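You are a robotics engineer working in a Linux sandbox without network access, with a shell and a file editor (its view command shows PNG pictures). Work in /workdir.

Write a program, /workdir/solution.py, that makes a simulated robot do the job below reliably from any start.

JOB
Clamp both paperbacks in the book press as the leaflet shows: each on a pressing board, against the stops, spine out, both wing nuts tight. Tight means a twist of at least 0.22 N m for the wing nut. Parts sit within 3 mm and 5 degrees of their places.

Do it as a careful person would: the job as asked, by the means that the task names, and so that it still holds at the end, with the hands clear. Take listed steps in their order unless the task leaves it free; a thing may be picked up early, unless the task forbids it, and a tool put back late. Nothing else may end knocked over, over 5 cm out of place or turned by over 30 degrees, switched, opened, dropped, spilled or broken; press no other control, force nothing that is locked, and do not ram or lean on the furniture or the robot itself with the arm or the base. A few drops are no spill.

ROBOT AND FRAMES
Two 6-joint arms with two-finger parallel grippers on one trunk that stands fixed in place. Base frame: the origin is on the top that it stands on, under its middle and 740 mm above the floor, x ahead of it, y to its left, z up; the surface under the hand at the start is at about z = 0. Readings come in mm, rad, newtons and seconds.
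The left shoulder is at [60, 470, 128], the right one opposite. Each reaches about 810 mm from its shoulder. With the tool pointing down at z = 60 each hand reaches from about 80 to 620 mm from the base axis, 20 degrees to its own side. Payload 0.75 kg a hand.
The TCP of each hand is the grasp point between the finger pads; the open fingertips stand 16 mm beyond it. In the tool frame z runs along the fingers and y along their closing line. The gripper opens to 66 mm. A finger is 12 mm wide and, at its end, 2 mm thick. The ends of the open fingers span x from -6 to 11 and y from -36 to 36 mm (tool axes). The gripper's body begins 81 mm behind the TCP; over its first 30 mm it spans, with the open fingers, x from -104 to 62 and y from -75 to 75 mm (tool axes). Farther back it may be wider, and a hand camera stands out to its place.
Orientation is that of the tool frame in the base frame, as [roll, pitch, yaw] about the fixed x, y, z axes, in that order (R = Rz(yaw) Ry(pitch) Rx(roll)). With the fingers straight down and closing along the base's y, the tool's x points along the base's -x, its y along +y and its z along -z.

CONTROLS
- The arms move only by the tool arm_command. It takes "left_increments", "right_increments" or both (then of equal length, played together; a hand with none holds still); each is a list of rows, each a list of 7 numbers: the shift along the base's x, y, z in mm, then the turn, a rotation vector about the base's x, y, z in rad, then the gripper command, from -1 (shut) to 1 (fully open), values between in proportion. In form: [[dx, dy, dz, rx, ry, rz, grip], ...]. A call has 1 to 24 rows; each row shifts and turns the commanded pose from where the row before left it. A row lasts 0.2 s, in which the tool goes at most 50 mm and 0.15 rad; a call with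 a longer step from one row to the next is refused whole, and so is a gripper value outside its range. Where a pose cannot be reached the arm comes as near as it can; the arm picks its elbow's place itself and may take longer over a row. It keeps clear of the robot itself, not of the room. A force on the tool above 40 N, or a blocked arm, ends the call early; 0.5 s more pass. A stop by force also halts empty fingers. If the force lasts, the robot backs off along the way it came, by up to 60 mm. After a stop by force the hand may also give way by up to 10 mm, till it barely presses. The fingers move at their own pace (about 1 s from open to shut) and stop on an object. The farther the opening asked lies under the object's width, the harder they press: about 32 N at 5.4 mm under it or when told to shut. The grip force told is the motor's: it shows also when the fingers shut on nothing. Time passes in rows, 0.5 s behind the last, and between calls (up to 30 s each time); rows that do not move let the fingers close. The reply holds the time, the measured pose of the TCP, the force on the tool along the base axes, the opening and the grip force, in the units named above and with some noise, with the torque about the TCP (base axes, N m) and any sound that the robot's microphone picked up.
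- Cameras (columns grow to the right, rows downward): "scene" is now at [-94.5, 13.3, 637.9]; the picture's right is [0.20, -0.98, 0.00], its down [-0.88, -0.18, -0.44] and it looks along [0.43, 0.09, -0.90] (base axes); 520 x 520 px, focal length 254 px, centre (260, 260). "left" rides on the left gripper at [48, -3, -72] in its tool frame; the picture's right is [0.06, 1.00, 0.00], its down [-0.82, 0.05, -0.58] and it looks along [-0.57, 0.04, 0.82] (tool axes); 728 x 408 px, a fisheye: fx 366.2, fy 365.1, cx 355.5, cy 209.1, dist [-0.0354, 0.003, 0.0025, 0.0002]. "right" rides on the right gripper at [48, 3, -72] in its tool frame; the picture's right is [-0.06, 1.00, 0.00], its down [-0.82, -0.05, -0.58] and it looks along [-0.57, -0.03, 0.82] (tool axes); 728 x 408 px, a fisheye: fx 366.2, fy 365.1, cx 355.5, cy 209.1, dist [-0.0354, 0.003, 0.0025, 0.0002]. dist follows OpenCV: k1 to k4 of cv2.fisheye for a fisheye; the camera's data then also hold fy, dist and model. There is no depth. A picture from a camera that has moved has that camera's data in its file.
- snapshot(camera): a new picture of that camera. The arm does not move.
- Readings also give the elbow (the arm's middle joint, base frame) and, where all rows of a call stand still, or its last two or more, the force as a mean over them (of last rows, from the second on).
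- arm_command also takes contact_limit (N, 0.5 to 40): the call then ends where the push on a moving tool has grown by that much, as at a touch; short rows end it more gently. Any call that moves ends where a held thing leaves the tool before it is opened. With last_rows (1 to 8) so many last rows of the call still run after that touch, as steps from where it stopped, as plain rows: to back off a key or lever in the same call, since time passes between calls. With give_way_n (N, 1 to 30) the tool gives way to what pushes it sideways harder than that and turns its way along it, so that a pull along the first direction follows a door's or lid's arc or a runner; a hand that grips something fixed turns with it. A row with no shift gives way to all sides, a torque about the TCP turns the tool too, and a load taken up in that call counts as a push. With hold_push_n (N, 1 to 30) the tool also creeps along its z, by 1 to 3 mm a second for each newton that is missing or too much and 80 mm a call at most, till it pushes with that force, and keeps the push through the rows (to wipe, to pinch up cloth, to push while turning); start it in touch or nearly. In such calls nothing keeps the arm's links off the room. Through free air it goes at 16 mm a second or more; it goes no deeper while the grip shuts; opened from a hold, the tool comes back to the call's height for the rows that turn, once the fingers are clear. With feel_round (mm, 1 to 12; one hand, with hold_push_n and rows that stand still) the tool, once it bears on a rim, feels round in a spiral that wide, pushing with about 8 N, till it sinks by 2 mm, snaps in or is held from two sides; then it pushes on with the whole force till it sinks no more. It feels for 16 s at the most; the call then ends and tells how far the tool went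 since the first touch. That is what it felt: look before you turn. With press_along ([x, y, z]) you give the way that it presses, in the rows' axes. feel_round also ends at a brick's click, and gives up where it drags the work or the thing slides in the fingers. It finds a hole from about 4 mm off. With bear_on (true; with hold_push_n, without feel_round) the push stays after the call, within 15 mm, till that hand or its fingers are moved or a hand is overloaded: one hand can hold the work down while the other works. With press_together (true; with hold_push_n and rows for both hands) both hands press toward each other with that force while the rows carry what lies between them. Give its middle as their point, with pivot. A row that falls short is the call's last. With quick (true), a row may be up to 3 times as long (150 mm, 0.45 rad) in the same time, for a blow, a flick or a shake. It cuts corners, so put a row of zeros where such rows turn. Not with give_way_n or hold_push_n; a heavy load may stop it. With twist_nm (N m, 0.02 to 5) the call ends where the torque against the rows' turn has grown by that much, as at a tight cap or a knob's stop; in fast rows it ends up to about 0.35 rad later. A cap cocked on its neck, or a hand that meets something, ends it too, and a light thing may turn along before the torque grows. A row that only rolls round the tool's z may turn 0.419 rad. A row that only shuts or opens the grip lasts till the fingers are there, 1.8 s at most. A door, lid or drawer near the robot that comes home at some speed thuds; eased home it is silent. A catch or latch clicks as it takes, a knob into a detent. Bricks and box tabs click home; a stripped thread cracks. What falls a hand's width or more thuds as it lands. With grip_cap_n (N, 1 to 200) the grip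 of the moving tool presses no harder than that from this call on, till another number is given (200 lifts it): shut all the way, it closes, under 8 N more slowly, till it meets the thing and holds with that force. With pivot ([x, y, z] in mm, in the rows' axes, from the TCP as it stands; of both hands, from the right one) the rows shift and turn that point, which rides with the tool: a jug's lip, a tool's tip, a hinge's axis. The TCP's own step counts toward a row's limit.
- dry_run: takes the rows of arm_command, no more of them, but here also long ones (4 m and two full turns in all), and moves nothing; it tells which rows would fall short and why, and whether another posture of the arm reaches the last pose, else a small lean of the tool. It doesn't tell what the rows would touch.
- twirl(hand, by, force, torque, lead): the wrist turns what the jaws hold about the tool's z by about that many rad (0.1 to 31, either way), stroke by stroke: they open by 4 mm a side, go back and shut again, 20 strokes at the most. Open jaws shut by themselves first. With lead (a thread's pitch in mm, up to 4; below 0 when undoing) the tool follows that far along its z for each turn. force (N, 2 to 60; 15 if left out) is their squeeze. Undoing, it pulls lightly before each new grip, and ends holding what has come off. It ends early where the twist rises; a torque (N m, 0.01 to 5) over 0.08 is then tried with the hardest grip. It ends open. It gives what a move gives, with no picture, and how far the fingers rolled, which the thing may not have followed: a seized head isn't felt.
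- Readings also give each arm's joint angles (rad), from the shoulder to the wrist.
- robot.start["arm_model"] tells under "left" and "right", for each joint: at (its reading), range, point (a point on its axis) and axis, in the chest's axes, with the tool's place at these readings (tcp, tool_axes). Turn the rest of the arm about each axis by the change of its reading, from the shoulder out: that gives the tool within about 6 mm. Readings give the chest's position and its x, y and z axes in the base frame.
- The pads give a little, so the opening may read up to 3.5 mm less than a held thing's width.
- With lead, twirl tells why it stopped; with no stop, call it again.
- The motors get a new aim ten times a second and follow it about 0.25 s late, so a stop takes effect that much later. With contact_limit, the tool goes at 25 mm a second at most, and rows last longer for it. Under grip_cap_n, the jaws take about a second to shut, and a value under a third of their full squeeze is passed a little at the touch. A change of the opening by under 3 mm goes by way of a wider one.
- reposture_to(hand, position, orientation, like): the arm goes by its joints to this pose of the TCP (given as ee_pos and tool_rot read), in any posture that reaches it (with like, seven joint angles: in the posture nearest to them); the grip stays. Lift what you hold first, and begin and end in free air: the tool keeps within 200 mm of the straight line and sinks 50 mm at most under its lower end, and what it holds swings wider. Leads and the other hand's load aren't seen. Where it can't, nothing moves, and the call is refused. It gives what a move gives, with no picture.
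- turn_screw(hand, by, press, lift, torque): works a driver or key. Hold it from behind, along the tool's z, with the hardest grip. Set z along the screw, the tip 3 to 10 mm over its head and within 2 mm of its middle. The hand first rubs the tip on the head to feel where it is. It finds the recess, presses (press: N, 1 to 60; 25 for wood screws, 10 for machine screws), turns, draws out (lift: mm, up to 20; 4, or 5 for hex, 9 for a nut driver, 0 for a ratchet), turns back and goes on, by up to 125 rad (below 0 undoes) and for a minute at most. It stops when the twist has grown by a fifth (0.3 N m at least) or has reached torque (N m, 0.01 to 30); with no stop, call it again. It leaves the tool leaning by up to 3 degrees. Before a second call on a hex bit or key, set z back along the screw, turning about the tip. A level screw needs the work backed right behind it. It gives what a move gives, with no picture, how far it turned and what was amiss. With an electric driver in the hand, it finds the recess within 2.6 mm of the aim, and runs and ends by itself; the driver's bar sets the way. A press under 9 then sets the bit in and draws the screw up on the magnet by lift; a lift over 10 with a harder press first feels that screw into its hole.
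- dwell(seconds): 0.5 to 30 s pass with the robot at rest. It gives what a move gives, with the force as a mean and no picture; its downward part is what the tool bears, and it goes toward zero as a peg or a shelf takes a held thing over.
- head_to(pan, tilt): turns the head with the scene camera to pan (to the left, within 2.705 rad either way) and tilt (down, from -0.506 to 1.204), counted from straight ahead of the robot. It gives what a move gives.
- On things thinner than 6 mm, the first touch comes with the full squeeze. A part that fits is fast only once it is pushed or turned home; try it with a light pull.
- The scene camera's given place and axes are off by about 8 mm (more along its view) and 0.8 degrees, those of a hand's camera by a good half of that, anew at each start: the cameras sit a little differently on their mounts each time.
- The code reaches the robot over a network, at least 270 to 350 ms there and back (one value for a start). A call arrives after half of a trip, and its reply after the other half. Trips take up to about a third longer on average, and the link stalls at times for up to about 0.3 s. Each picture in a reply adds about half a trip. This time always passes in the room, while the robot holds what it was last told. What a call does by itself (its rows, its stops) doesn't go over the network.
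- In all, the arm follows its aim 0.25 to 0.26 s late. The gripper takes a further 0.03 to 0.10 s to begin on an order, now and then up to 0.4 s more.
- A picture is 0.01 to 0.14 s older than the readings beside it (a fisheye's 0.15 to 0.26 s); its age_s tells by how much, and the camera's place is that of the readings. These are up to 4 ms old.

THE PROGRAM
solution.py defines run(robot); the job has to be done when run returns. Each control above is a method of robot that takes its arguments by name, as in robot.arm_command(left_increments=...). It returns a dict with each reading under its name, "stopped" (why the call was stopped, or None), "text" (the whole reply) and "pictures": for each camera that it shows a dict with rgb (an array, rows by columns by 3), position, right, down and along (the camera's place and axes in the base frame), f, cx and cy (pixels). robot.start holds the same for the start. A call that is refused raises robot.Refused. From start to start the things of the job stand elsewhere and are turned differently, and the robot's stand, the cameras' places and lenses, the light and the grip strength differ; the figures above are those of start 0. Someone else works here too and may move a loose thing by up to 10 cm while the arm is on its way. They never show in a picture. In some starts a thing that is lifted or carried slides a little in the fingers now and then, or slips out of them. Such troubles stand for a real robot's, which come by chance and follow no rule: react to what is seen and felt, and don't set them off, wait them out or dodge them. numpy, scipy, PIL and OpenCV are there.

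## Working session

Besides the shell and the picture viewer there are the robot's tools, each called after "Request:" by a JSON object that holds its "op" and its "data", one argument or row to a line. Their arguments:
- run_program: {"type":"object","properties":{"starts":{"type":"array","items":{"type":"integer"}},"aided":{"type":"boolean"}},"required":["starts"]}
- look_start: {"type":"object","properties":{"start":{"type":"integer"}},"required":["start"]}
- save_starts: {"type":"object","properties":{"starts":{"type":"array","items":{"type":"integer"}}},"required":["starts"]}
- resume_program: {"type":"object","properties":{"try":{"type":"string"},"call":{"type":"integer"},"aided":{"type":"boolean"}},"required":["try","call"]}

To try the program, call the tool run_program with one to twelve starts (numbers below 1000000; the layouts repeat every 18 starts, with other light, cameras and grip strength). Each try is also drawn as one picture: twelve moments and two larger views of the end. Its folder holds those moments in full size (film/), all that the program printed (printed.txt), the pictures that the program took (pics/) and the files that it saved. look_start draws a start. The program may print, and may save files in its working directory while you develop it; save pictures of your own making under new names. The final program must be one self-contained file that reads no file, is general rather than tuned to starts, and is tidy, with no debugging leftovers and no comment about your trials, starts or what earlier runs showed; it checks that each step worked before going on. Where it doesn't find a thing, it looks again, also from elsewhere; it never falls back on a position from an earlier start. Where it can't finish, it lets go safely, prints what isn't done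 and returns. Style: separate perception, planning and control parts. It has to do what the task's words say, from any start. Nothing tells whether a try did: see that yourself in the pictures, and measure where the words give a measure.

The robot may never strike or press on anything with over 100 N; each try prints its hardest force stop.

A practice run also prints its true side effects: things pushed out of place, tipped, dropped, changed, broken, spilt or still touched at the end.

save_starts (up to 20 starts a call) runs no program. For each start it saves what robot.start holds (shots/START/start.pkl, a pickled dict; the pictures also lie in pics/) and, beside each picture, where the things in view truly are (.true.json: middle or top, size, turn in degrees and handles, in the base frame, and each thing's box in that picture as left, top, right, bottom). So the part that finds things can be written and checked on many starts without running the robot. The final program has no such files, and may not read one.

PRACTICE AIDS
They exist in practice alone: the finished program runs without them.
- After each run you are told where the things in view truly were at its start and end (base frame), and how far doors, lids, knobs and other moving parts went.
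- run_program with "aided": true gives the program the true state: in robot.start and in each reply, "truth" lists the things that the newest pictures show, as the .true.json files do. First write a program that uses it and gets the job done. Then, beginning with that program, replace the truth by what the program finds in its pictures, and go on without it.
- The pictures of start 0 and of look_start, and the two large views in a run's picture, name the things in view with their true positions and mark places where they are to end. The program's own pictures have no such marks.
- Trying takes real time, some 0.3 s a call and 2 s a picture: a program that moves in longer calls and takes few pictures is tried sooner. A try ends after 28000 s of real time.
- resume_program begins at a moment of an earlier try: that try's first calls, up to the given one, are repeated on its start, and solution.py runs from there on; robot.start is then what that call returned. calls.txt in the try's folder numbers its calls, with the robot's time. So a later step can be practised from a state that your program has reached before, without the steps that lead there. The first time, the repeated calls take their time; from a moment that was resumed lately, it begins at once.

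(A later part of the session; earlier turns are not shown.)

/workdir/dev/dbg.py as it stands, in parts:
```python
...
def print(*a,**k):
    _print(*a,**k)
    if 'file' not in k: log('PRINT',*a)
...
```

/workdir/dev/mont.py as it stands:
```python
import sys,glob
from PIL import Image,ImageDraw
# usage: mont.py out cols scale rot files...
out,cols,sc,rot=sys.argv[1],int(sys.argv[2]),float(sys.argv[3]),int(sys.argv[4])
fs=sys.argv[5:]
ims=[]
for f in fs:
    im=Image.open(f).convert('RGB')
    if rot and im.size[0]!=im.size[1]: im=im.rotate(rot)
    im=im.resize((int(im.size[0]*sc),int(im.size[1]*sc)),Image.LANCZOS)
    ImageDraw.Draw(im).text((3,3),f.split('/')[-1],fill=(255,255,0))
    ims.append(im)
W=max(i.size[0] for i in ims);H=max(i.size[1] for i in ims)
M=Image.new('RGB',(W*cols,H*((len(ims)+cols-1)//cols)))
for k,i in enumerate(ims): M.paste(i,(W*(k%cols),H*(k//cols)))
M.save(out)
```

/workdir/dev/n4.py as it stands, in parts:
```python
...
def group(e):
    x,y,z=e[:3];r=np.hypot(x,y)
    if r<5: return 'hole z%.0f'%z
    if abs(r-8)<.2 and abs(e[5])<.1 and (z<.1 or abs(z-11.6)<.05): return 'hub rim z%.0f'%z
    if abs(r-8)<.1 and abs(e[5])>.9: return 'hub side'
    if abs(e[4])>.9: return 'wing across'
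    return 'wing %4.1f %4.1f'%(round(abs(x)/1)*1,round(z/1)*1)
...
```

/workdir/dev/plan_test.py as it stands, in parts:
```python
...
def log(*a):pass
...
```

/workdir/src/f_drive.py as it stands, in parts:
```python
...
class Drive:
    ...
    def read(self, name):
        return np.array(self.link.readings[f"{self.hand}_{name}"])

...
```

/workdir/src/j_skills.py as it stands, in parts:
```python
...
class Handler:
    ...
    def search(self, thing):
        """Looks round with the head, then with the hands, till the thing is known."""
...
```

```bash
cd /workdir && grep -n -E "STEP|PRINT|STOPPED|SOUND|PLAN|SCAN|EXAMINE|see .* wing" runs/031_start76/log.txt | tail -32 | cut -c1-230; ls runs/031_start76/pics | grep png | tail -18 | tr '\n' ' '
```

```text
555:[471] SCAN [('press', [240, 133, 67], 176), ('parts', [354, -166, 15], -91), ('leafl', [626, 140, 133], -90), ('wing ', [698, -263, 10], -28)]
556:[471] EXAMINE [('wing ', [150, 139, 134], 173, np.float64(1.0)), ('wing ', [698, -263, 10], -28, np.float64(1.0))]
557:[471] EXAMINE [('wing ', [150, 139, 134], 173, np.float64(1.0)), ('wing ', [698, -263, 10], -28, np.float64(1.0))]
558:[471] EXAMINE [('wing ', [150, 139, 134], 173, np.float64(1.0)), ('wing ', [698, -263, 10], -28, np.float64(1.0))]
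559:[471] EXAMINE [('wing ', [150, 139, 134], 173, np.float64(1.0)), ('wing ', [698, -263, 10], -28, np.float64(1.0))]
560:[471] PLAN wing nut places 3416 4.6s None
561:[471] EXAMINE [('wing ', [150, 139, 134], 173, np.float64(1.0)), ('wing ', [698, -263, 10], -28, np.float64(1.0))]
562:[471] PRINT Trouble: no hand can bring the wing nut to its place.
566:[475]  see scene wing nut OK (33 1.00 0.14) chi 0 d [ 0.4  0.1 -0.6  1.5  0.7 -1.5] at [ 698.5 -263.4    9.2] yaw -28.7 up [ 0.   4.5 57.1] 
567:[475] SCAN [('press', [240, 133, 67], 176), ('parts', [354, -166, 15], -91), ('leafl', [626, 140, 133], -90), ('wing ', [699, -263, 9], -29)]
568:[475] EXAMINE [('wing ', [150, 139, 134], 173, np.float64(1.0)), ('wing ', [699, -263, 9], -29, np.float64(1.0))]
569:[475] EXAMINE [('wing ', [150, 139, 134], 173, np.float64(1.0)), ('wing ', [699, -263, 9], -29, np.float64(1.0))]
570:[475] EXAMINE [('wing ', [150, 139, 134], 173, np.float64(1.0)), ('wing ', [699, -263, 9], -29, np.float64(1.0))]
571:[475] EXAMINE [('wing ', [150, 139, 134], 173, np.float64(1.0)), ('wing ', [699, -263, 9], -29, np.float64(1.0))]
572:[475] EXAMINE [('wing ', [150, 139, 134], 173, np.float64(1.0)), ('wing ', [699, -263, 9], -29, np.float64(1.0))]
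573:[475] EXAMINE [('wing ', [150, 139, 134], 173, np.float64(1.0)), ('wing ', [699, -263, 9], -29, np.float64(1.0))]
574:[475] EXAMINE [('wing ', [150, 139, 134], 173, np.float64(1.0)), ('wing ', [699, -263, 9], -29, np.float64(1.0))]
575:[475] EXAMINE [('wing ', [150, 139, 134], 173, np.float64(1.0)), ('wing ', [699, -263, 9], -29, np.float64(1.0))]
576:[475] PLAN wing nut places 0 0.1s None
578:[477]  see scene wing nut FAIL (35 1.00 0.12) (30 1.00 0.11) chi 0 d [ 0.6 -0.3 -0.5  0.7  0.3 -1.5] at [ 698.5 -263.4    9.2] yaw -28.7 up [ 0.   4.5 57.1] 
579:[477] SCAN [('press', [240, 133, 67], 176), ('parts', [354, -166, 15], -91), ('leafl', [626, 140, 133], -90), ('wing ', [699, -263, 9], -29)]
580:[477] EXAMINE [('wing ', [150, 139, 134], 173, np.float64(1.0)), ('wing ', [699, -263, 9], -29, np.float64(1.0))]
581:[477] EXAMINE [('wing ', [150, 139, 134], 173, np.float64(1.0)), ('wing ', [699, -263, 9], -29, np.float64(1.0))]
582:[477] EXAMINE [('wing ', [150, 139, 134], 173, np.float64(1.0)), ('wing ', [699, -263, 9], -29, np.float64(1.0))]
583:[477] EXAMINE [('wing ', [150, 139, 134], 173, np.float64(1.0)), ('wing ', [699, -263, 9], -29, np.float64(1.0))]
584:[477] PLAN wing nut places 3425 5.3s None
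585:[477] EXAMINE [('wing ', [150, 139, 134], 173, np.float64(1.0)), ('wing ', [699, -263, 9], -29, np.float64(1.0))]
586:[477] PRINT Trouble: no hand can bring the wing nut to its place.
590:[481]  see scene wing nut OK (33 1.00 0.13) chi 0 d [ 0.6 -0.2 -0.5  1.3  0.6 -1.4] at [ 698.7 -263.7    8.9] yaw -29.5 up [ 0.   3.5 57.2] 
591:[481] SCAN [('press', [240, 133, 67], 176), ('parts', [354, -166, 15], -91), ('leafl', [626, 140, 133], -90), ('wing ', [699, -264, 9], -29)]
592:[481] STEP 8 park t 1207.9 cpu 231
594:[481] PRINT Not done: screw on the second wing nut, tighten the wing nuts.
448_left.png 455_left.png 464_left.png 471_left.png 478_left.png 485_left.png 496_scene.png 499_right.png 501_right.png 504_scene.png 506_scene.png 510_scene.png 512_scene.png 516_scene.png 518_scene.png 522_scene.png 524_scene.png 528_scene.png 
```

```bash
cd /workdir && grep -n -E "STEP|PRINT|STOPPED|SOUND|PLAN|SCAN|EXAMINE" runs/031_start81/log.txt | tail -32 | cut -c1-230; ls runs/031_start81/pics | grep png | tail -18 | tr '\n' ' '
```

```text
393:[312] EXAMINE [('wing ', [715, 611, 15], -173, np.float64(1.0)), ('wing ', [387, -383, 12], 121, np.float64(1.0))]
394:[312] EXAMINE [('wing ', [715, 611, 15], -173, np.float64(1.0)), ('wing ', [387, -383, 12], 121, np.float64(1.0))]
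395:[312] PLAN wing nut places 0 0.2s None
399:[314] SCAN [('press', [325, 33, 67], -121), ('wing ', [715, 611, 15], -173), ('parts', [353, -273, 15], -90), ('leafl', [634, 84, 133], -90), ('wing ', [387, -383, 11], 121)]
400:[314] EXAMINE [('wing ', [715, 611, 15], -173, np.float64(1.0)), ('wing ', [387, -383, 11], 121, np.float64(1.0))]
401:[314] EXAMINE [('wing ', [715, 611, 15], -173, np.float64(1.0)), ('wing ', [387, -383, 11], 121, np.float64(1.0))]
402:[314] EXAMINE [('wing ', [715, 611, 15], -173, np.float64(1.0)), ('wing ', [387, -383, 11], 121, np.float64(1.0))]
403:[314] EXAMINE [('wing ', [715, 611, 15], -173, np.float64(1.0)), ('wing ', [387, -383, 11], 121, np.float64(1.0))]
404:[314] PLAN wing nut places 3388 5.9s None
405:[314] EXAMINE [('wing ', [715, 611, 15], -173, np.float64(1.0)), ('wing ', [387, -383, 11], 121, np.float64(1.0))]
406:[314] PRINT Trouble: no hand can bring the wing nut to its place.
412:[318] SCAN [('press', [325, 33, 67], -121), ('wing ', [715, 611, 15], -173), ('parts', [353, -273, 15], -90), ('leafl', [642, 92, 133], -90), ('wing ', [388, -384, 10], 121)]
413:[318] EXAMINE [('wing ', [715, 611, 15], -173, np.float64(1.0)), ('wing ', [388, -384, 10], 121, np.float64(0.99))]
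414:[318] EXAMINE [('wing ', [715, 611, 15], -173, np.float64(1.0)), ('wing ', [388, -384, 10], 121, np.float64(0.99))]
415:[318] EXAMINE [('wing ', [715, 611, 15], -173, np.float64(1.0)), ('wing ', [388, -384, 10], 121, np.float64(0.99))]
416:[318] EXAMINE [('wing ', [715, 611, 15], -173, np.float64(1.0)), ('wing ', [388, -384, 10], 121, np.float64(0.99))]
417:[318] EXAMINE [('wing ', [715, 611, 15], -173, np.float64(1.0)), ('wing ', [388, -384, 10], 121, np.float64(0.99))]
418:[318] EXAMINE [('wing ', [715, 611, 15], -173, np.float64(1.0)), ('wing ', [388, -384, 10], 121, np.float64(0.99))]
419:[318] EXAMINE [('wing ', [715, 611, 15], -173, np.float64(1.0)), ('wing ', [388, -384, 10], 121, np.float64(0.99))]
420:[318] EXAMINE [('wing ', [715, 611, 15], -173, np.float64(1.0)), ('wing ', [388, -384, 10], 121, np.float64(0.99))]
421:[318] PLAN wing nut places 0 0.2s None
425:[320] SCAN [('press', [325, 33, 67], -121), ('wing ', [715, 611, 15], -173), ('parts', [353, -273, 15], -90), ('leafl', [642, 92, 133], -90), ('wing ', [388, -384, 9], 121)]
426:[320] EXAMINE [('wing ', [715, 611, 15], -173, np.float64(1.0)), ('wing ', [388, -384, 9], 121, np.float64(0.99))]
427:[320] EXAMINE [('wing ', [715, 611, 15], -173, np.float64(1.0)), ('wing ', [388, -384, 9], 121, np.float64(0.99))]
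428:[320] EXAMINE [('wing ', [715, 611, 15], -173, np.float64(1.0)), ('wing ', [388, -384, 9], 121, np.float64(0.99))]
429:[320] EXAMINE [('wing ', [715, 611, 15], -173, np.float64(1.0)), ('wing ', [388, -384, 9], 121, np.float64(0.99))]
430:[320] PLAN wing nut places 3380 4.8s None
431:[320] EXAMINE [('wing ', [715, 611, 15], -173, np.float64(1.0)), ('wing ', [388, -384, 9], 121, np.float64(0.99))]
432:[320] PRINT Trouble: no hand can bring the wing nut to its place.
438:[324] SCAN [('press', [325, 33, 67], -121), ('wing ', [715, 611, 15], -173), ('parts', [353, -273, 15], -90), ('leafl', [634, 84, 133], -90), ('wing ', [389, -384, 9], 121)]
439:[324] STEP 7 park t 789.3 cpu 163
441:[324] PRINT Not done: screw on the first wing nut, screw on the second wing nut, tighten the wing nuts.
309_right.png 310_scene.png 313_right.png 316_right.png 318_right.png 320_right.png 327_right.png 331_right.png 333_right.png 337_right.png 340_scene.png 344_scene.png 346_scene.png 350_scene.png 352_scene.png 356_scene.png 358_scene.png 362_scene.png 
```

```bash
cd /workdir && P=runs/031_start76/pics; python dev/mont.py /tmp/a.png 2 1 180 $P/499_right.png $P/501_right.png $P/504_scene.png runs/031_start81/pics/340_scene.png;  grep -n -E "STEP|PRINT|STOPPED|SOUND|PLAN|SCAN|EXAMINE|see .* wing" runs/031_start76/log.txt | grep -A12 "STEP 7" | cut -c1-230
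```

```text
488:[445] STEP 7 screw_on t 1107.5 cpu 181
490:[445] PLAN wing nut places 0 0.1s None
492:[449]  see scene wing nut OK (118 0.98 0.15) chi 2 d [-5.6 -2.5 -5.2  2.6 -1.1  1.2] at [ 627.3 -206.2    8. ] yaw 166.8 up [-4.7  2.6 57. ] 
493:[449] SCAN [('press', [241, 134, 67], 176), ('parts', [355, -166, 15], -91), ('leafl', [626, 140, 133], -90), ('wing ', [627, -206, 8], 167)]
494:[449] PLAN wing nut places 3431 5.5s ('right', 'grasp', [89], 'via', array([130., -30.,   0.,   0.,   0.,   0.]))
495:[452]  see right wing nut OK (116 0.80 0.28) chi 10 d [ 2.3  2.2 -0.1  2.  -1.9  2.4] at [ 624.9 -206.3    8.8] yaw 168.9 up [-2.9  4.2 57.1] 
497:[454]  see right wing nut FAIL (116 0.00 0.00) (116 0.00 0.00) chi 0 d [-0. -0.  0.  0.  0.  0.] at [ 624.9 -206.3    8.8] yaw 168.9 up [-2.9  4.2 57.1] 
499:[457] SCAN [('press', [240, 133, 67], 176), ('parts', [354, -166, 15], -91), ('leafl', [626, 140, 133], -90), ('wing ', [689, -260, 19], -23)]
500:[457] EXAMINE [('wing ', [150, 139, 134], 173, np.float64(1.0)), ('wing ', [689, -260, 19], -23, np.float64(1.0))]
501:[457] EXAMINE [('wing ', [150, 139, 134], 173, np.float64(1.0)), ('wing ', [689, -260, 19], -23, np.float64(1.0))]
502:[457] EXAMINE [('wing ', [150, 139, 134], 173, np.float64(1.0)), ('wing ', [689, -260, 19], -23, np.float64(1.0))]
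503:[457] EXAMINE [('wing ', [150, 139, 134], 173, np.float64(1.0)), ('wing ', [689, -260, 19], -23, np.float64(1.0))]
504:[457] PLAN wing nut places 0 0.2s None
```

View /tmp/a.png

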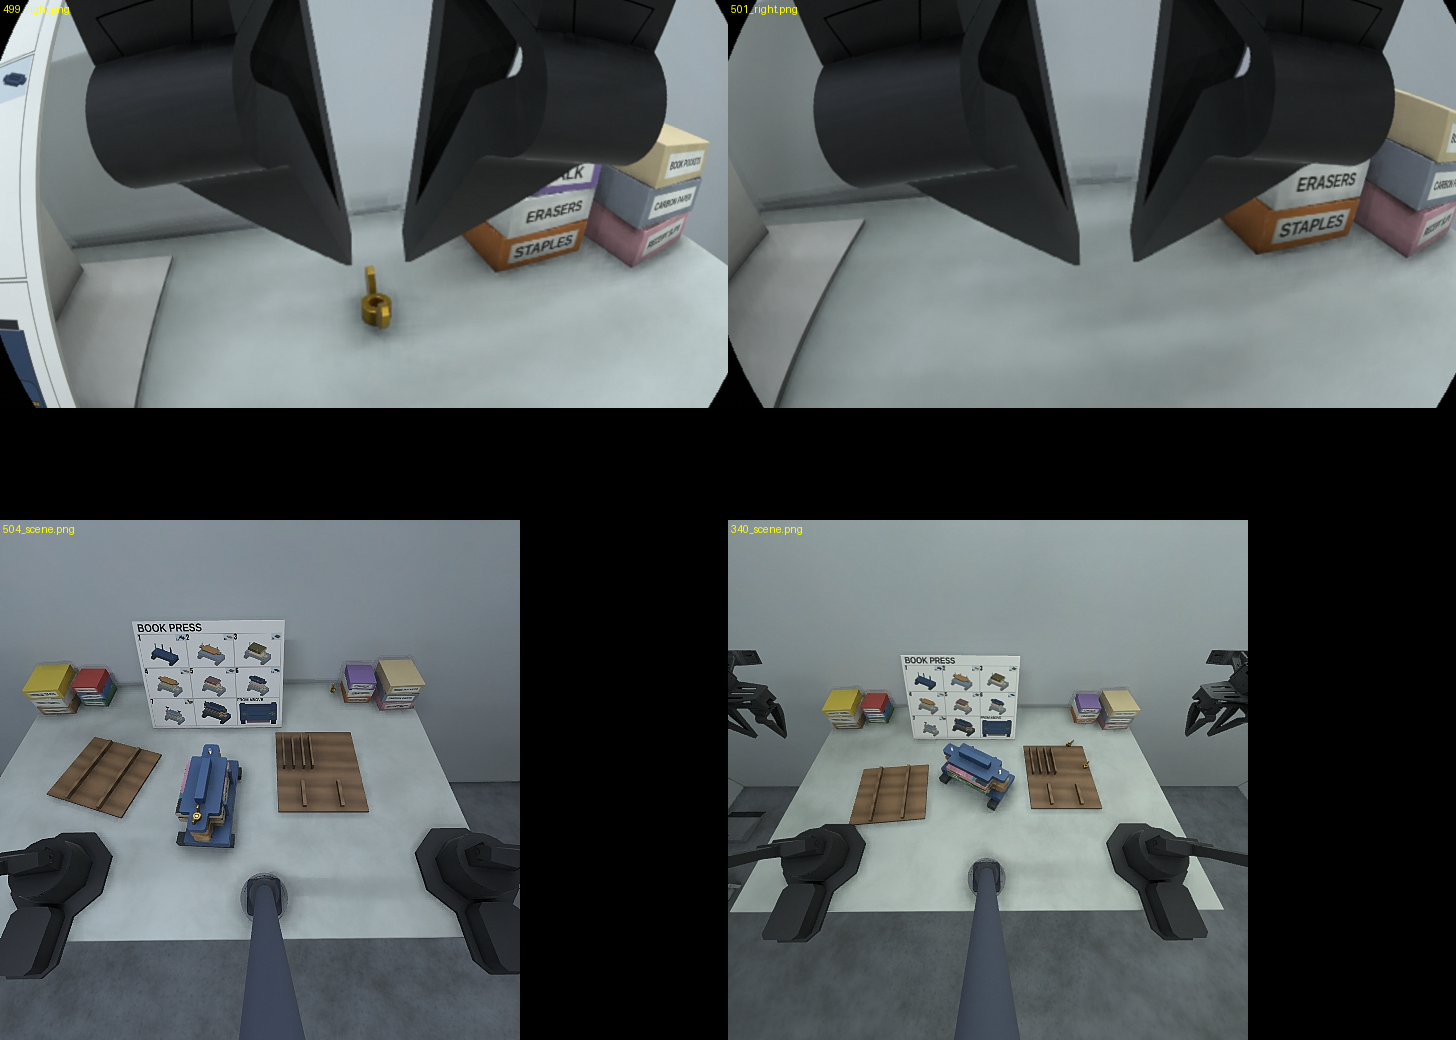

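```bash
cd /workdir && grep -n -B14 -A8 "STOPPED.*N" runs/031_start87/log.txt | cut -c1-210 | head -60
```

```text
248-[225]  see right pressing board FAIL (0 0.00 0.00) chi 0 d [ 0. -0. -0.  0.  0.  0.] at [230.6 104.5  54.8] yaw 27.5 up [-0.  -0.1 57.3] 
249-[225]  see right green paperback FAIL (0 0.00 0.00) chi 0 d [0. 0. 0. 0. 0. 0.] at [232.9  99.8  68.8] yaw 27.5 up [ 0.3  0.  57.3] 
250-[225]  see right pressing board FAIL (0 0.00 0.00) chi 0 d [-0.  0.  0.  0.  0.  0.] at [230.6 105.8  83.4] yaw 27.6 up [ 0.2 -0.3 57.3] 
251-[225]  see right pink paperback FAIL (0 0.00 0.00) chi 0 d [0. 0. 0. 0. 0. 0.] at [233.6 100.3  96. ] yaw 27.6 up [ 0.5 -0.1 57.3] 
252-[225] hold right at [228.7  91.9 190. ]  F [ -5.5 -29.8 -11.5] T [ 0.34 -0.05  0.12] gap 21.4 32.7
253-[225]    in press platen [ -6.9 -10.6 147.2  -0.3   0.1 179.8] holes [147.5 146.9]
254-[227]  see right platen OK (73 0.82 0.95) chi 0 d [ 0.  -0.  -0.1 -0.   0.  -0. ] at [228.2 106.3 169.2] yaw -152.0 up [ 0.1  0.2 57.3] held [-3.1  0.2 -6.9  1.   3.5  0.1]
255-[227]  see right press FAIL (0 0.00 0.00) chi 0 d [-0.  0. -0.  0.  0.  0.] at [230.2 105.2  66.3] yaw 27.6 up [ 0.   0.  57.3] 
256-[227]  see right pressing board FAIL (0 0.00 0.00) chi 0 d [-0.  0. -0.  0.  0.  0.] at [230.6 104.5  54.8] yaw 27.5 up [-0.  -0.1 57.3] 
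257-[227]  see right green paperback FAIL (0 0.00 0.00) chi 0 d [0. 0. 0. 0. 0. 0.] at [232.9  99.8  68.8] yaw 27.5 up [ 0.3  0.  57.3] 
258-[227]  see right pressing board FAIL (0 0.00 0.00) chi 0 d [-0.  0. -0.  0.  0.  0.] at [230.6 105.8  83.4] yaw 27.6 up [ 0.2 -0.3 57.3] 
259-[227]  see right pink paperback FAIL (14 1.00 -0.00) chi 1 d [-0.  -0.9  0.3 -0.1 -0.  -0.1] at [233.6 100.3  96. ] yaw 27.6 up [ 0.5 -0.1 57.3] 
260-[227] hold right at [228.1 105.6 191.2]  F [ -6.2 -34.6 -13.5] T [ 0.32 -0.18  0.05] gap 21.4 32.8
261-[227]    in press platen [  -1.4    1.8  148.3   -0.2   -0.3 -179.6] holes [148.1 148.6]
262:[229] STOPPED arm_command stopped in row 2 (right hand): the force on the tool passed its limit at 40 N (the readings are from after the stop); the commanded pose is now the measured one
263-[229] PRINT Trouble: the right hand was stopped in row 2 (right hand): the force on the tool passed its limit at 40 N (the readings are from after the stop); the commanded pose is now the measured one.
264-[229] CLEAR left at [262.6 498.2 305.3]  F [ 0.7  0.1 -0.2] T [-0.01  0.    0.  ] gap 55.5 0.0
265-[230] CLEAR right at [232.5 104.9 171.5]  F [0.8 1.6 0.4] T [0.01 0.04 0.03] gap 21.4 32.9
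266-[233]  see right platen OK (69 0.75 0.96) chi 2 d [ 1.6 -0.1 -0.1  0.  -2.6 -0.1] at [228.8  89.7 184.6] yaw -152.5 up [ 2.1  0.6 57.3] held [-0.6  0.2 -7.1  1.1  0.9 -0. ]
267-[233]  see right press FAIL (0 0.00 0.00) chi 0 d [ 0.  0. -0.  0.  0.  0.] at [230.2 105.2  66.3] yaw 27.6 up [ 0.   0.  57.3] 
268-[233]  see right pressing board FAIL (0 0.00 0.00) chi 0 d [-0. -0.  0.  0.  0.  0.] at [230.6 104.5  54.8] yaw 27.5 up [-0.  -0.1 57.3] 
269-[233]  see right green paperback FAIL (0 0.00 0.00) chi 0 d [0. 0. 0. 0. 0. 0.] at [232.9  99.8  68.8] yaw 27.5 up [ 0.3  0.  57.3] 
270-[233]  see right pressing board FAIL (0 0.00 0.00) chi 0 d [-0.  0.  0.  0.  0.  0.] at [230.6 105.8  83.4] yaw 27.6 up [ 0.2 -0.3 57.3] 
```

```bash
cd /workdir && grep -E "STEP|see .* press |PUSH|PRINT|STOPPED" runs/031_start89/log.txt | sed -E 's/\(.*\) chi/chi/; s/d \[[^]]*\]//; s/up.*//' | awk '/STEP|PUSH|PRINT|STOPPED/{print;next}{n=split($0,a,"yaw ");y=a[2]+0; if((y-l)>0.5||(l-y)>0.5){print;l=y}}' | cut -c1-170 | head -60; sed -n 1,60p src/b_parts.py | grep -n "def body_shape" ; grep -n "def body_shape" -A14 src/*.py
```

```text
[  0] STEP 0 calibrate t 0.0 cpu 1
[ 10]  see left press OK chi 2  at [364.5  19.9  66.5] yaw -10.9 
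[ 13]  see left press OK chi 1  at [365.3  23.3  66.5] yaw -9.1 
[ 21]  see right press OK chi 7  at [359.   16.   66.5] yaw -10.2 
[ 29] STEP 1 fit_plate t 111.8 cpu 39
[ 86] STEP 2 seat_book t 262.1 cpu 64
[125] PUSH 0 2.0 [ -2.  -17.9  -0.1]
[133] PUSHED 0 True [-0.6 -1.5  0.4]
[133] STEP 3 fit_plate t 367.9 cpu 73
[187] STEP 4 seat_book t 499.2 cpu 92
[226] PUSH 0 2.0 [ -4.5 -17.5   1.2]
[234] PUSHED 0 True [-3.  -1.4 -0.1]
[234] PUSH -1.0 0.0 [-3.  -1.4 -0.1]
[246] PUSHED -1.0 True [ 0.8 -1.5  0.2]
[246] STEP 5 fit_plate t 636.1 cpu 105
[303] STEP 6 screw_on t 766.1 cpu 125
[407] STEP 7 screw_on t 1044.5 cpu 171
[524] STEP 8 tighten t 1381.4 cpu 219
[717] STOPPED arm_command stopped in row 3 (left hand): the held thing left the tool; the commanded pose is now the measured one
[895] STOPPED arm_command stopped in row 3 (left hand): the held thing left the tool; the commanded pose is now the measured one
[897] STEP 9 park t 2125.8 cpu 281
[899] PRINT Both paperbacks are clamped.
src/b_parts.py:225:def body_shape(shoulders):
src/b_parts.py-226-    """The camera's mast and the feet of the arms, in the base frame."""
src/b_parts.py-227-    shape = Shape()
src/b_parts.py-228-    shape.solid((-46, -46, 0), (46, 46, 45))
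src/b_parts.py-229-    shape.solid((-40, -24, 45), (24, 24, 720))
src/b_parts.py-230-    for x, y, z in shoulders:
src/b_parts.py-231-        shape.rod(x, y, 100, 0, z + 20)
src/b_parts.py-232-    return shape
src/b_parts.py-233-
src/b_parts.py-234-
```

```bash
cd /workdir && grep -n -E "hold|in press|STEP|PLAN|STOPPED|see right platen" runs/031_start87/log.txt | sed -n '/STEP 5/,/STEP 6/p' | cut -c1-200 | head -44;  ls runs/031_start87/pics | grep png | sed -n '/^22/,/^27/p' | tr '\n' ' '
```

```text
229:[204] STEP 5 fit_plate t 535.5 cpu 98
231:[204] PLAN platen places 0 0.0s ('right', 'grasp', [6], 'final', array([ 230.3,  105.8,  110.8,   -0.1,    0. , -152.4]))
232:[208]  see right platen OK (157 0.88 0.78) chi 10 d [-1.3 -1.   8.1 -0.8  2.3  0.9] at [ 267.1 -170.7   45.2] yaw -89.7 up [-0.3 -0.4 57.3] 
233:[210]  see right platen OK (135 0.84 0.98) chi 9 d [ 0.2  1.9 -1.  -0.6 -0.5 -0.2] at [ 267.7 -170.9   44.3] yaw -89.9 up [-0.  -0.  57.3] 
234:[212]  see right platen OK (117 0.84 0.97) chi 2 d [-0.1  0.6 -0.  -0.3 -0.1 -0.2] at [ 267.8 -170.9   44.2] yaw -89.9 up [ 0.1  0.  57.3] 
235:[218]  see right platen OK (62 0.94 0.86) chi 1 d [-1.1 -0.2  0.7  1.4  0.6  0.2] at [ 267.1 -170.4   83.3] yaw -89.8 up [-1.1 -0.2 57.3] held [ 0.3  0.   0.1  0.9  0.4 -0.3]
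236:[218] hold right at [ 267.4 -169.9   98.2]  F [ -0.2   0.8 -14. ] T [ 0.17 -0.26 -0.21] gap 21.4 32.9
238:[223]  see right platen OK (61 0.23 0.00) (73 0.78 0.94) chi 866 d [-2.2  0.  -7.   0.1  3.1  0.4] at [268.   37.5 171.6] yaw -152.0 up [-1.7 -1.2 57.3] held [-3.1  0.2 -6.8  1.   3.5  0.1]
244:[223] hold right at [267.7  37.  193.8]  F [ -5.8 -20.8  -8.6] T [-0.14  0.18 -0.14] gap 21.4 33.2
245:[223]    in press platen [   3.8  -77.   151.1    3.5    0.5 -179.6] holes [154.6 147.6]
246:[225]  see right platen OK (74 0.77 0.96) chi 0 d [ 0.1  0.  -0.1  0.  -0.  -0. ] at [229.   92.7 168. ] yaw -152.6 up [-0.2 -0.  57.3] held [-3.1  0.2 -6.9  1.1  3.5  0.1]
252:[225] hold right at [228.7  91.9 190. ]  F [ -5.5 -29.8 -11.5] T [ 0.34 -0.05  0.12] gap 21.4 32.7
253:[225]    in press platen [ -6.9 -10.6 147.2  -0.3   0.1 179.8] holes [147.5 146.9]
254:[227]  see right platen OK (73 0.82 0.95) chi 0 d [ 0.  -0.  -0.1 -0.   0.  -0. ] at [228.2 106.3 169.2] yaw -152.0 up [ 0.1  0.2 57.3] held [-3.1  0.2 -6.9  1.   3.5  0.1]
260:[227] hold right at [228.1 105.6 191.2]  F [ -6.2 -34.6 -13.5] T [ 0.32 -0.18  0.05] gap 21.4 32.8
261:[227]    in press platen [  -1.4    1.8  148.3   -0.2   -0.3 -179.6] holes [148.1 148.6]
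262:[229] STOPPED arm_command stopped in row 2 (right hand): the force on the tool passed its limit at 40 N (the readings are from after the stop); the commanded pose is now the measured one
266:[233]  see right platen OK (69 0.75 0.96) chi 2 d [ 1.6 -0.1 -0.1  0.  -2.6 -0.1] at [228.8  89.7 184.6] yaw -152.5 up [ 2.1  0.6 57.3] held [-0.6  0.2 -7.1  1.1  0.9 -0. ]
272:[233] hold right at [229.9  89.5 206.7]  F [ 6.1 34.6  5.4] T [ 0.3  -0.2   0.11] gap 21.4 32.5
273:[233]    in press platen [ -9.3 -12.8 163.8   3.3  -0.7 179.9] holes [160.5 167.2]
278:[238] PLAN platen places 0 0.0s None
283:[240] PLAN platen places 428 0.1s ('right', 'grasp', [], 'via', array([  70., -150.,    0.,    0.,    0.,   60.]))
284:[243]  see right platen OK (69 0.81 0.93) chi 0 d [ 0.2 -0.1 -0.2  0.   0.3 -0. ] at [  70.9 -150.4   57.7] yaw 59.7 up [-0.1  0.7 57.3] held [-0.5  0.2 -7.2  1.1  1.  -0. ]
285:[243] hold right at [  70.2 -150.    80. ]  F [ -1.5 -14.2  -1.4] T [-0.25  0.    0.06] gap 21.4 32.8
286:[248]  see right platen OK (138 0.94 0.99) chi 2 d [-0.3 -0.5  1.   0.8  0.   0.3] at [  69.6 -148.6   21.3] yaw 60.3 up [ 0.6 -0.3 57.3] 
287:[248] PLAN platen places 0 0.0s ('left', 'grasp', [7], 'final', array([ 230.2,  105.3,  110.8,   -0.1,    0. , -152.4]))
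292:[261] hold left at [  69.5 -144.6   55.7]  F [  0.4  -0.5 -11.6] T [-0.26  0.02  0.14] gap 21.4 33.5
300:[265] hold left at [265.2  38.6 200.9]  F [  6.2 -22.4   3.9] T [0.25 0.2  0.1 ] gap 21.4 32.8
301:[265]    in press platen [ -1.4 -75.9 162.8   0.5   2.  179.9] holes [162.3 163.2]
308:[267] hold left at [197.1 173.3 200.9]  F [  3.  -14.2   1.5] T [ 0.29 -0.08  0.1 ] gap 21.4 33.2
309:[267]    in press platen [  0.8  75.4 162.7   0.6   1.4 179.9] holes [162.1 163.3]
316:[269] hold left at [229.4 106.8 186.4]  F [-3.6 15.9 -7.1] T [-0.18  0.11 -0.03] gap 21.4 33.4
317:[269]    in press platen [ -1.2   2.3 148.2   0.1  -0.6 179.9] holes [148.  148.3]
324:[271] hold left at [231.9 104.9 187.5]  F [-2.3 12.4 -3.8] T [0.25 0.18 0.12] gap 21.4 32.8
325:[271]    in press platen [   0.1   -1.1  149.2   -0.2   -0.8 -179.7] holes [149.  149.5]
332:[277] hold left at [229.4 104.9 166.4]  F [  2.1 -13.6  -1.1] T [0.25 0.12 0.12] gap 21.4 33.3
333:[277]    in press platen [ -2.1   0.5 128.1   0.3  -0.3 179.7] holes [127.8 128.5]
340:[279] hold left at [230.5 104.3 145.2]  F [ 0.2 -0.4  5.5] T [0.26 0.18 0.12] gap 21.4 32.6
341:[279]    in press platen [ -2.3  -1.  107.   -0.1   0.7 179.8] holes [107.1 106.9]
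348:[281] hold left at [231.6 105.1 143.6]  F [  1.8 -12.4   3.4] T [0.21 0.1  0.13] gap 21.4 33.2
349:[281]    in press platen [ -1.   -0.7 105.5   0.1   0.2 179.9] holes [105.4 105.6]
357:[285] STEP 6 screw_on t 730.9 cpu 127
229_right.png 231_right.png 239_right.png 243_right.png 245_right.png 247_right.png 254_right.png 255_scene.png 259_right.png 261_right.png 263_right.png 270_right.png 
```

```bash
cd /workdir && grep -E "STEP|TURN|PRINT|STOPPED|INSPECT" runs/031_start89/log.txt | sed -n '/STEP 8/,$p' | cut -c1-330 | head -70
```

```text
[524] STEP 8 tighten t 1381.4 cpu 219
[527] INSPECT wing nut True [ -90.2   -0.2  122.9    0.1    0.4 -176.1]
[546] TURN 0 left lean 0 limit 0.24 False level 122.3 off [ 0.6  1.3 11.3] 42:0.03 54:0.07 66:0.08 78:0.04 90:0.08 102:0.09 114:0.14 126:0.10 138:0.07 150:0.14 162:0.07 174:0.12 186:0.09 198:0.10 210:0.09 222:0.04 200:-0.04
[551] INSPECT wing nut True [ 89.8   0.2 123.1   0.7   0.6 -93. ]
[570] TURN 1 right lean 20 limit 0.24 False level 122.7 off [ 0.4 -1.  12.5] 42:0.04 54:0.05 66:0.13 78:0.05 90:0.09 102:0.03 114:0.10 125:0.09 137:0.10 150:0.08 162:0.06 174:0.03 186:0.02 163:0.04
[572] INSPECT wing nut True [ 89.8   0.2 122.8  -0.2  -1.1 161.2]
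[595] TURN 1 right lean 20 limit 0.24 False level 122.2 off [ 0.4 -0.  12.7] 41:0.09 54:0.06 65:0.07 77:0.09 89:0.10 102:0.08 114:0.05 126:0.05 138:0.02 149:0.15 161:0.08 173:0.14 185:0.09 197:0.08 209:0.09 222:0.08 234:0.01 211:-0.09
[598] INSPECT wing nut True [-90.1  -0.2 122.3   0.1  -0.2   2.3]
[619] TURN 0 left lean 0 limit 0.24 False level 121.8 off [-0.2 -0.1  7.3] 42:0.05 54:0.06 66:0.05 78:0.08 90:0.09 102:0.07 114:0.08 126:0.08 138:0.06 150:0.04 162:0.10 174:0.11 186:0.06 198:0.07 210:0.07 222:0.06 200:-0.05
[624] INSPECT wing nut True [ 89.8   0.3 122.1   0.6  -0.2  16.2]
[647] TURN 1 right lean 20 limit 0.24 False level 121.5 off [ 0.  -0.7 13.5] 42:0.03 54:0.00 66:0.01 78:0.10 90:0.04 101:0.13 114:0.07 126:0.02 138:-0.03 150:0.02 162:-0.01 174:0.01 186:0.00 198:-0.00 210:0.05 222:0.07 234:0.00 211:-0.01
[650] INSPECT wing nut True [ -90.1   -0.2  121.8    0.4    0.2 -170. ]
[671] TURN 0 left lean 0 limit 0.24 False level 121.2 off [ 0.4  0.7 10.1] 42:0.02 54:0.06 66:0.01 78:0.07 90:0.05 102:0.10 114:0.02 126:0.11 138:0.08 150:0.04 162:0.08 174:0.04 186:0.08 198:0.07 210:0.07 222:0.06 234:0.08 212:-0.07
[676] INSPECT wing nut True [ 89.7   0.1 121.6   0.5   0.4 -29.5]
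[699] TURN 1 right lean 20 limit 0.24 False level 121.0 off [-0.9  0.1 13.8] 42:0.06 54:0.12 65:0.17 69:0.09 81:0.15 93:0.17 96:0.15 108:0.10 120:0.04 132:0.09 144:0.08 156:0.06 168:0.11 180:0.13 192:0.05 203:0.12 216:0.07 228:0.15 206:0.02
[702] INSPECT wing nut True [-90.1  -0.2 121.1   0.1  -0.3   5.4]
[717] STOPPED arm_command stopped in row 3 (left hand): the held thing left the tool; the commanded pose is now the measured one
[719] TURN 0 left lean 0 limit 0.24 True level 120.7 off [-0.1 -1.1 12.9] 42:0.02 54:0.10 66:0.09 78:0.05 90:0.07 102:0.07 114:0.09 126:0.08 138:0.09 150:0.06 162:0.07 174:0.04 185:0.31 176:-0.02 165:-0.04
[725] INSPECT wing nut True [ 89.8   0.2 121.3  -0.2  -0.9 151.1]
[747] TURN 1 right lean 20 limit 0.24 False level 120.6 off [ 1.1  0.1 12.3] 42:0.02 54:0.09 66:0.05 77:0.13 89:0.04 101:0.10 113:0.11 125:0.12 137:0.08 149:0.09 161:0.08 173:0.14 185:0.07 197:0.15 208:0.22 212:0.05 224:0.03 236:0.03 214:-0.06
[749] INSPECT wing nut True [ 89.8   0.3 120.5   0.9  -0.4  31.7]
[773] TURN 1 right lean 20 limit 0.24 False level 119.9 off [ 0.1  0.3 14.1] 42:0.04 54:0.10 66:0.10 78:0.12 90:0.08 102:0.10 113:0.17 116:0.15 128:0.20 131:0.18 134:0.12 146:0.16 158:0.10 170:0.14 182:0.11 194:0.10 206:0.12 218:0.15 230:0.23 208:0.07
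[776] INSPECT wing nut True [ 89.8   0.3 120.1   0.6   0.9 -95.3]
[798] TURN 1 right lean 20 limit 0.24 False level 119.6 off [ 2.2  0.6 13.1] 42:0.02 54:0.05 65:0.10 77:0.09 89:0.16 101:0.13 113:0.15 125:0.21 128:0.14 140:0.24 143:0.16 155:0.15 167:0.18 171:0.08 182:0.08 195:-0.01 172:-0.02
[800] INSPECT wing nut True [ 93.   17.5 124.1   1.1   0.2  85.8]
[820] TURN 1 right lean 20 limit 0.24 False level 123.5 off [ 0.3 -1.   9.1] 42:0.00 54:0.08 65:0.08 78:0.10 90:0.07 101:0.11 114:0.10 126:-0.00 138:-0.01 150:0.04 162:-0.01 174:-0.00 186:0.05 198:0.00 175:-0.03
[825] INSPECT wing nut True [ 91.9  18.8 124.2   0.1   1.7 -95.9]
[832] TURN 1 left lean 20 limit 0.24 True level 124.2 off [ 0.1 -0.6 14.1] 42:0.11 53:0.19 56:0.25 35:-0.08
[834] INSPECT wing nut True [ 92.1  18.8 122.4  -0.4   0.1 -98. ]
[858] TURN 1 left lean 16 limit 0.48 True level 122.4 off [-0.7  0.6 12.1] 42:-0.01 46:0.06 51:0.10 56:0.20 57:0.21 58:0.26 59:0.30 60:0.28 61:0.31 62:0.31 63:0.30 65:0.36 66:0.33 67:0.43 68:0.38 69:0.39 70:0.43 71:0.42 72:0.48 73:0.48 53:-0.06
[861] INSPECT wing nut True [ -85.3    1.   121.1   -0.5   -1.2 -121.3]
[871] TURN 0 left lean 0 limit 0.48 True level 121.1 off [-0.3 -0.3  8.8] 42:0.00 46:0.07 51:0.11 55:0.40 55:0.55 35:-0.04
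[874] INSPECT wing nut True [  92.2   18.8  122.    -0.2   -0.8 -114.4]
[885] TURN 1 left lean 16 limit 0.432 True level 122.0 off [-0.3  0.4 15.7] 41:0.11 46:0.12 51:0.13 55:0.22 56:0.29 57:0.38 58:0.50 37:-0.03
[888] INSPECT wing nut True [ -85.2    1.4  120.6   -0.6   -1.  -122.1]
[895] STOPPED arm_command stopped in row 3 (left hand): the held thing left the tool; the commanded pose is now the measured one
[897] TURN 0 left lean 4 limit 0.432 True level 120.6 off [ 0.5  0.7 10.6] 42:0.04 46:0.06 51:0.22 51:0.36 52:0.45 41:0.04 30:-0.01
[897] STEP 9 park t 2125.8 cpu 281
[899] PRINT Both paperbacks are clamped.
```

```bash
cd /workdir && cat > /tmp/mv.py <<'E'
import glob,re,numpy as np
for f in sorted(glob.glob('runs/02[4578]_start*/log.txt')+glob.glob('runs/031_start*/log.txt')):
    L=open(f).read().split('\n')
    for i,l in enumerate(L):
        if ' PLAN ' in l and 'None' not in l:
            name=re.search(r'PLAN (.*) places',l).group(1);seq=[]
            for m in L[i+1:i+12]:
                if 'hold' in m[:12] or 'PLAN' in m or 'PRINT' in m: break
                if ' see ' in m and name in m and 'scene' not in m:
                    d=np.array(re.search(r' d \[([^\]]*)\]',m).group(1).split(),float)
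                    if 'FAIL' in m or np.linalg.norm(d[:3])>22: seq.append(m[:5]+('FAIL' if 'FAIL' in m else ' d %.0f'%np.linalg.norm(d[:3]))+re.search(r' at \[[^\]]*\]',m).group(0))
            if seq: print(f.split('/')[1],name,seq)
E
python /tmp/mv.py | cut -c1-200 | head -40; cat dev/plan_test.py | head -60; cat src/e_world.py | sed -n 1,141p
```

```text
024_start18 wing nut ['[312] d 89 at [ 380.3 -226.6   15.1]']
024_start18 wing nut ['[412]FAIL at [ 396.8 -299.7   21.7]']
024_start19 wing nut ['[267]FAIL at [ 364.3 -246.1   24.9]']
024_start20 wing nut ['[248]FAIL at [ 395.  -186.9   13.1]']
024_start20 wing nut ['[258]FAIL at [ 491.5 -194.3   15.7]']
024_start21 wing nut ['[358]FAIL at [ 340.4 -280.7    5.1]']
024_start21 wing nut ['[362]FAIL at [ 565.4 -232.6   13.3]']
024_start21 wing nut ['[368]FAIL at [ 260.7 -227.3  125.1]']
024_start21 wing nut ['[375]FAIL at [ 262.9 -226.1  121.9]']
024_start21 wing nut ['[380]FAIL at [ 322.2 -290.4   22.2]']
025_start23 pressing board ['[ 33] d 29 at [374.9 374.2  28.6]']
025_start24 pressing board ['[ 34] d 27 at [247.6 332.9  28.3]']
025_start26 pink paperback ['[189]FAIL at [ 413.8 -141.4   60.6]']
025_start26 pink paperback ['[198]FAIL at [ 414.1 -141.2   59.9]']
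025_start26 platen ['[313] d 77 at [ 132.1 -104.3   21.6]']
025_start27 platen ['[209]FAIL at [ 168.  -248.5   25.3]']
025_start29 wing nut ['[432]FAIL at [109.3 -79.6  36.2]']
025_start32 pressing board ['[ 32] d 27 at [223.1 395.6  27. ]']
027_start36 pressing board ['[148] d 22 at [352.8 379.9  46. ]']
027_start42 pressing board ['[ 35] d 26 at [366.5 331.7  28.4]']
027_start43 pressing board ['[ 43] d 24 at [274.6 488.   45. ]']
027_start43 wing nut ['[370] d 97 at [ 380.8 -171.3   21.8]']
027_start47 wing nut ['[486]FAIL at [110.1 -85.3   7.7]']
027_start47 wing nut ['[651]FAIL at [106.1 -12.1  60.9]']
027_start47 wing nut ['[669]FAIL at [110.7 -84.7   7.4]']
027_start47 wing nut ['[681]FAIL at [111.3 -84.6   7.3]']
028_start57 platen ['[279] d 55 at [ 43.7 168.1  21.1]']
028_start62 wing nut ['[455] d 91 at [ 447.8 -249.4   16.9]']
028_start63 wing nut ['[257] d 86 at [ 448.1 -317.8   19.1]']
028_start67 wing nut ['[413]FAIL at [108.4 -83.6   8.2]']
031_start73 pressing board ['[ 33] d 24 at [386.9 435.   29.1]']
031_start73 wing nut ['[292] d 82 at [ 328.1 -180.2   18.1]']
031_start76 wing nut ['[454]FAIL at [ 624.9 -206.3    8.8]']
031_start77 pressing board ['[ 32] d 34 at [375.1 373.5  28.8]']
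031_start78 pressing board ['[ 35] d 33 at [365.9 331.5  28.3]']
031_start78 wing nut ['[410]FAIL at [ 363.6 -330.7   17.6]']
031_start85 wing nut ['[422]FAIL at [104.1 -74.1  37.1]']
031_start86 wing nut ['[342] d 84 at [ 393.  -209.1   18.8]']
import os,sys;os.makedirs('/tmp/w',exist_ok=True);os.chdir('/tmp/w')
import json,glob
src=open('/workdir/solution.py').read();exec(src)
def log(*a):pass
def layout(s):
    T={}
    for f in glob.glob(f'/workdir/shots/{s}/pics/*.true.json'):
        for t in json.load(open(f))['things']: T[(t['name'],tuple(t['centre']))]=t
    return list(T.values())
def truepose(t):
    x,y,z=t['centre'];n=t['name'];a=t['yaw']*DEG
    if 'paperback' in n: return flat(x,y,z-.5,a-np.pi/2)@STANDING
    T=flat(x,y,z,a)
    if n=='wing nut' and t['tilt']>30: T=T@turn(t['tilt']*DEG*X)
    return T@shift(0,0,-t['size'][2]/2)
def make(s):
    class R: start=pickle.load(open(f'/workdir/shots/{s}/start.pkl','rb'))
    j=Job(R());w=j.world;L=layout(s);by=lambda n:[t for t in L if t['name']==n]
    for n,ths in(('press base',[j.press]),('pressing board',j.boards),('green paperback',j.books[:1]),('pink paperback',j.books[1:]),('press platen',[j.platen]),('wing nut',j.nuts),('book press leaflet',[j.leaflet])):
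        for t,th in zip(by(n),ths): w.place(th,truepose(t),1,1)
    if j.leaflet not in w.values: w.place(j.leaflet,flat(540 if s==6 else 630,100,0,-np.pi/2),1,1)
    h=by('press parts holder')[0];w.place(j.rack,flat(*h['centre'][:2],0,h['yaw']*DEG),1,1)
    wall=675 if s in(0,14) else 725;end=-385 if s in(0,5,17) else -435 if s in(6,9) else -335
    for a,b in(((wall-95,end-60,0),(740,end+55,105)),((wall-125,end-200,0),(740,end-60,105)),((wall-95,420,0),(740,530,105)),((wall-125,530,0),(740,670,105))): j.clutter.shape.solid(a,b)
    w.place(j.clutter,np.eye(4),1,1)
    boxes=[(inverse(flat(*t['centre'],t['yaw']*DEG)),np.array(t['size'][:2])/2+18) for t in L if t['name'] in('press base','press parts holder','board rest','book press leaflet','press platen')]
    def bare(p):
        ok=(np.hypot(p[...,0],p[...,1])>66)&((p[...,0]>0)|(abs(p[...,1])>70))&(p[...,0]>-80)
        for T,h in boxes: ok&=(np.abs(carry(T,p)[...,:2])>h).any(-1)
        return ok
    return j,bare
# ============================================================================
# Perception: one estimate of the things and of the arms' and cameras' errors
# ============================================================================

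class World:
    """A Kalman filter over poses. Each error is a twist in the frame of its own pose.

    A hand's true pose is that of its joint readings plus constant offsets, moved by
    a slack that changes as the arm moves. The pose of a thing that a hand or the press
    carries is kept in the carrier's frame.
    """

    SLACK = spread(0.9, 0.22)
    PICTURE = spread(0.15, 0.12)

    def __init__(self, drives):
        self.drives, self.values, self.slots, self.covariance = drives, {}, {}, np.zeros((0, 0))
        self.carrier, self.last = {}, {}
        self.put("scene", np.eye(4), spread((8, 8, 14), 0.9))
        for hand, drive in drives.items():
            self.put((hand, "offsets"), np.zeros(6), np.diag(np.array([0.8, 1.0, 1.2, 2.2, 2.0, 3.0]) * DEG) ** 2)
            self.put((hand, "slack"), np.eye(4), self.SLACK)
            self.put((hand, "mount"), MOUNTS[hand], spread(4.5, 0.5))
            self.last[hand] = drive.arm.tool(drive.joints)

    @property
    def things(self):
        return [key for key in self.values if isinstance(key, Thing)]

    def put(self, key, value, covariance):
        """Sets a value afresh, with no ties to the others."""
        if key not in self.slots:
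            self.slots[key] = slice(len(self.covariance), len(self.covariance) + 6)
            self.covariance = np.pad(self.covariance, (0, 6))
        slot = self.slots[key]
        self.covariance[slot] = self.covariance[:, slot] = 0
        self.values[key], self.covariance[slot, slot] = value, covariance

    def doubt(self, key, covariance):
        self.covariance[self.slots[key], self.slots[key]] += covariance

    def upright(self, thing, mm, degrees):
        """A covariance along and about the base's axes at a thing's middle, in the thing's frame."""
        pose = self.pose(thing)
        return spread(mm, degrees, inverse(pose) @ shift(carry(pose, thing.shape.bounds.mean(0))))

    def catch_up(self):
        """Lets the slack of each hand fade and renew with the way that it has gone."""
        for hand, drive in self.drives.items():
            now, key = drive.arm.tool(drive.joints), (hand, "slack")
            distance, angle = separation(now, self.last[hand])
            kept = np.exp(-distance / 120 - angle / 0.6)
            self.values[key], self.last[hand] = from_twist(kept * to_twist(self.values[key])), now
            self.covariance[self.slots[key]] *= kept
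            self.covariance[:, self.slots[key]] *= kept
            self.doubt(key, (1 - kept ** 2) * self.SLACK + (distance > 0) * spread(0.25, 0.05))

    def tool(self, hand):
        self.catch_up()
        drive = self.drives[hand]
        return drive.arm.tool(drive.joints + self.values[hand, "offsets"]) @ self.values[hand, "slack"]

    def joints_for(self, hand, poses):
        """The joint readings at which the tool truly has these poses, and the reach left over."""
        joints, spare = self.drives[hand].arm.solve(np.asarray(poses) @ inverse(self.values[hand, "slack"]))
        return joints - self.values[hand, "offsets"], spare

    def pose(self, thing):
        """Where a thing, or the tool of a named hand, is in the base frame."""
        if thing in HANDS:
            return self.tool(thing)
        require(thing in self.values, f"the {thing.name} is lost from sight")
        return self.pose(self.carrier[thing]) @ self.values[thing] if thing in self.carrier else self.values[thing]

    def held(self, hand):
        return next((thing for thing, carrier in self.carrier.items() if carrier == hand), None)

    def holder(self, thing):
        return self.carrier[thing] if self.carrier.get(thing) in HANDS else None

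    def place(self, thing, pose, mm, degrees, carrier=None):
        """Takes a thing to be at a pose in the base frame, or in that of its carrier."""
        self.carrier.pop(thing, None)
        if carrier:
            self.carrier[thing] = carrier
        self.put(thing, pose, np.zeros((6, 6)))
        self.doubt(thing, self.upright(thing, mm, degrees))

    def forget(self, thing):
        self.carrier.pop(thing, None)
        self.values.pop(thing, None)

    def effect(self, key, pose):
        """How the errors move a pose whose own error has this key, as base-frame twists."""
        rates = np.zeros((6, len(self.covariance)))
        rates[:, self.slots[key]] = adjoint(pose)
        return rates

    def effects(self, thing):
        """How all errors move a thing or a named hand's tool."""
        if thing in HANDS:
            drive, rates = self.drives[thing], self.effect((thing, "slack"), self.tool(thing))
            rates[:, self.slots[thing, "offsets"]] = drive.arm.screws(drive.joints + self.values[thing, "offsets"])
            return rates
        return self.effect(thing, self.pose(thing)) + (self.effects(self.carrier[thing]) if thing in self.carrier else 0)

    def camera(self, name, picture):
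        if name == "scene":
            return picture.given_pose @ self.values[name]
        return self.tool(name) @ self.values[name, "mount"]

    def relation(self, name, picture, thing):
        """A thing's pose in a camera's frame, and how the errors move it in its own frame."""
        camera, pose = self.camera(name, picture), self.pose(thing)
        rates = self.effect(name, camera) if name == "scene" else self.effect((name, "mount"), camera) + self.effects(name)
        return inverse(camera) @ pose, adjoint(inverse(pose)) @ (self.effects(thing) - rates)

    def weigh(self, fit, relation):
        """The fit's pull on the errors, its gain, and how unlikely it is."""
        expected, rates = relation
        prior = rates @ self.covariance @ rates.T + self.PICTURE
        gain = np.linalg.inv(np.eye(6) + fit.information @ prior)
        pull = gain @ (fit.information @ to_twist(inverse(expected) @ fit.pose) + fit.gradient)
        return pull, gain @ fit.information, pull @ prior @ pull

    def absorb(self, fit, name, picture, thing):
        """Takes in the fit of a thing, or of a named hand's fingers."""
        total = np.zeros(len(self.covariance))
        for _ in range(3):
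            expected, rates = self.relation(name, picture, thing)
            pull, gain, _ = self.weigh(fit, (expected, rates))
            step = self.covariance @ rates.T @ (pull + gain @ rates @ total) - total
            total += step
            for key, value in self.values.items():
                part = step[self.slots[key]]
                self.values[key] = value + part if value.ndim == 1 else value @ from_twist(part)
        shared = self.covariance @ rates.T
        self.covariance -= shared @ gain @ shared.T
        self.covariance = (self.covariance + self.covariance.T) / 2
```

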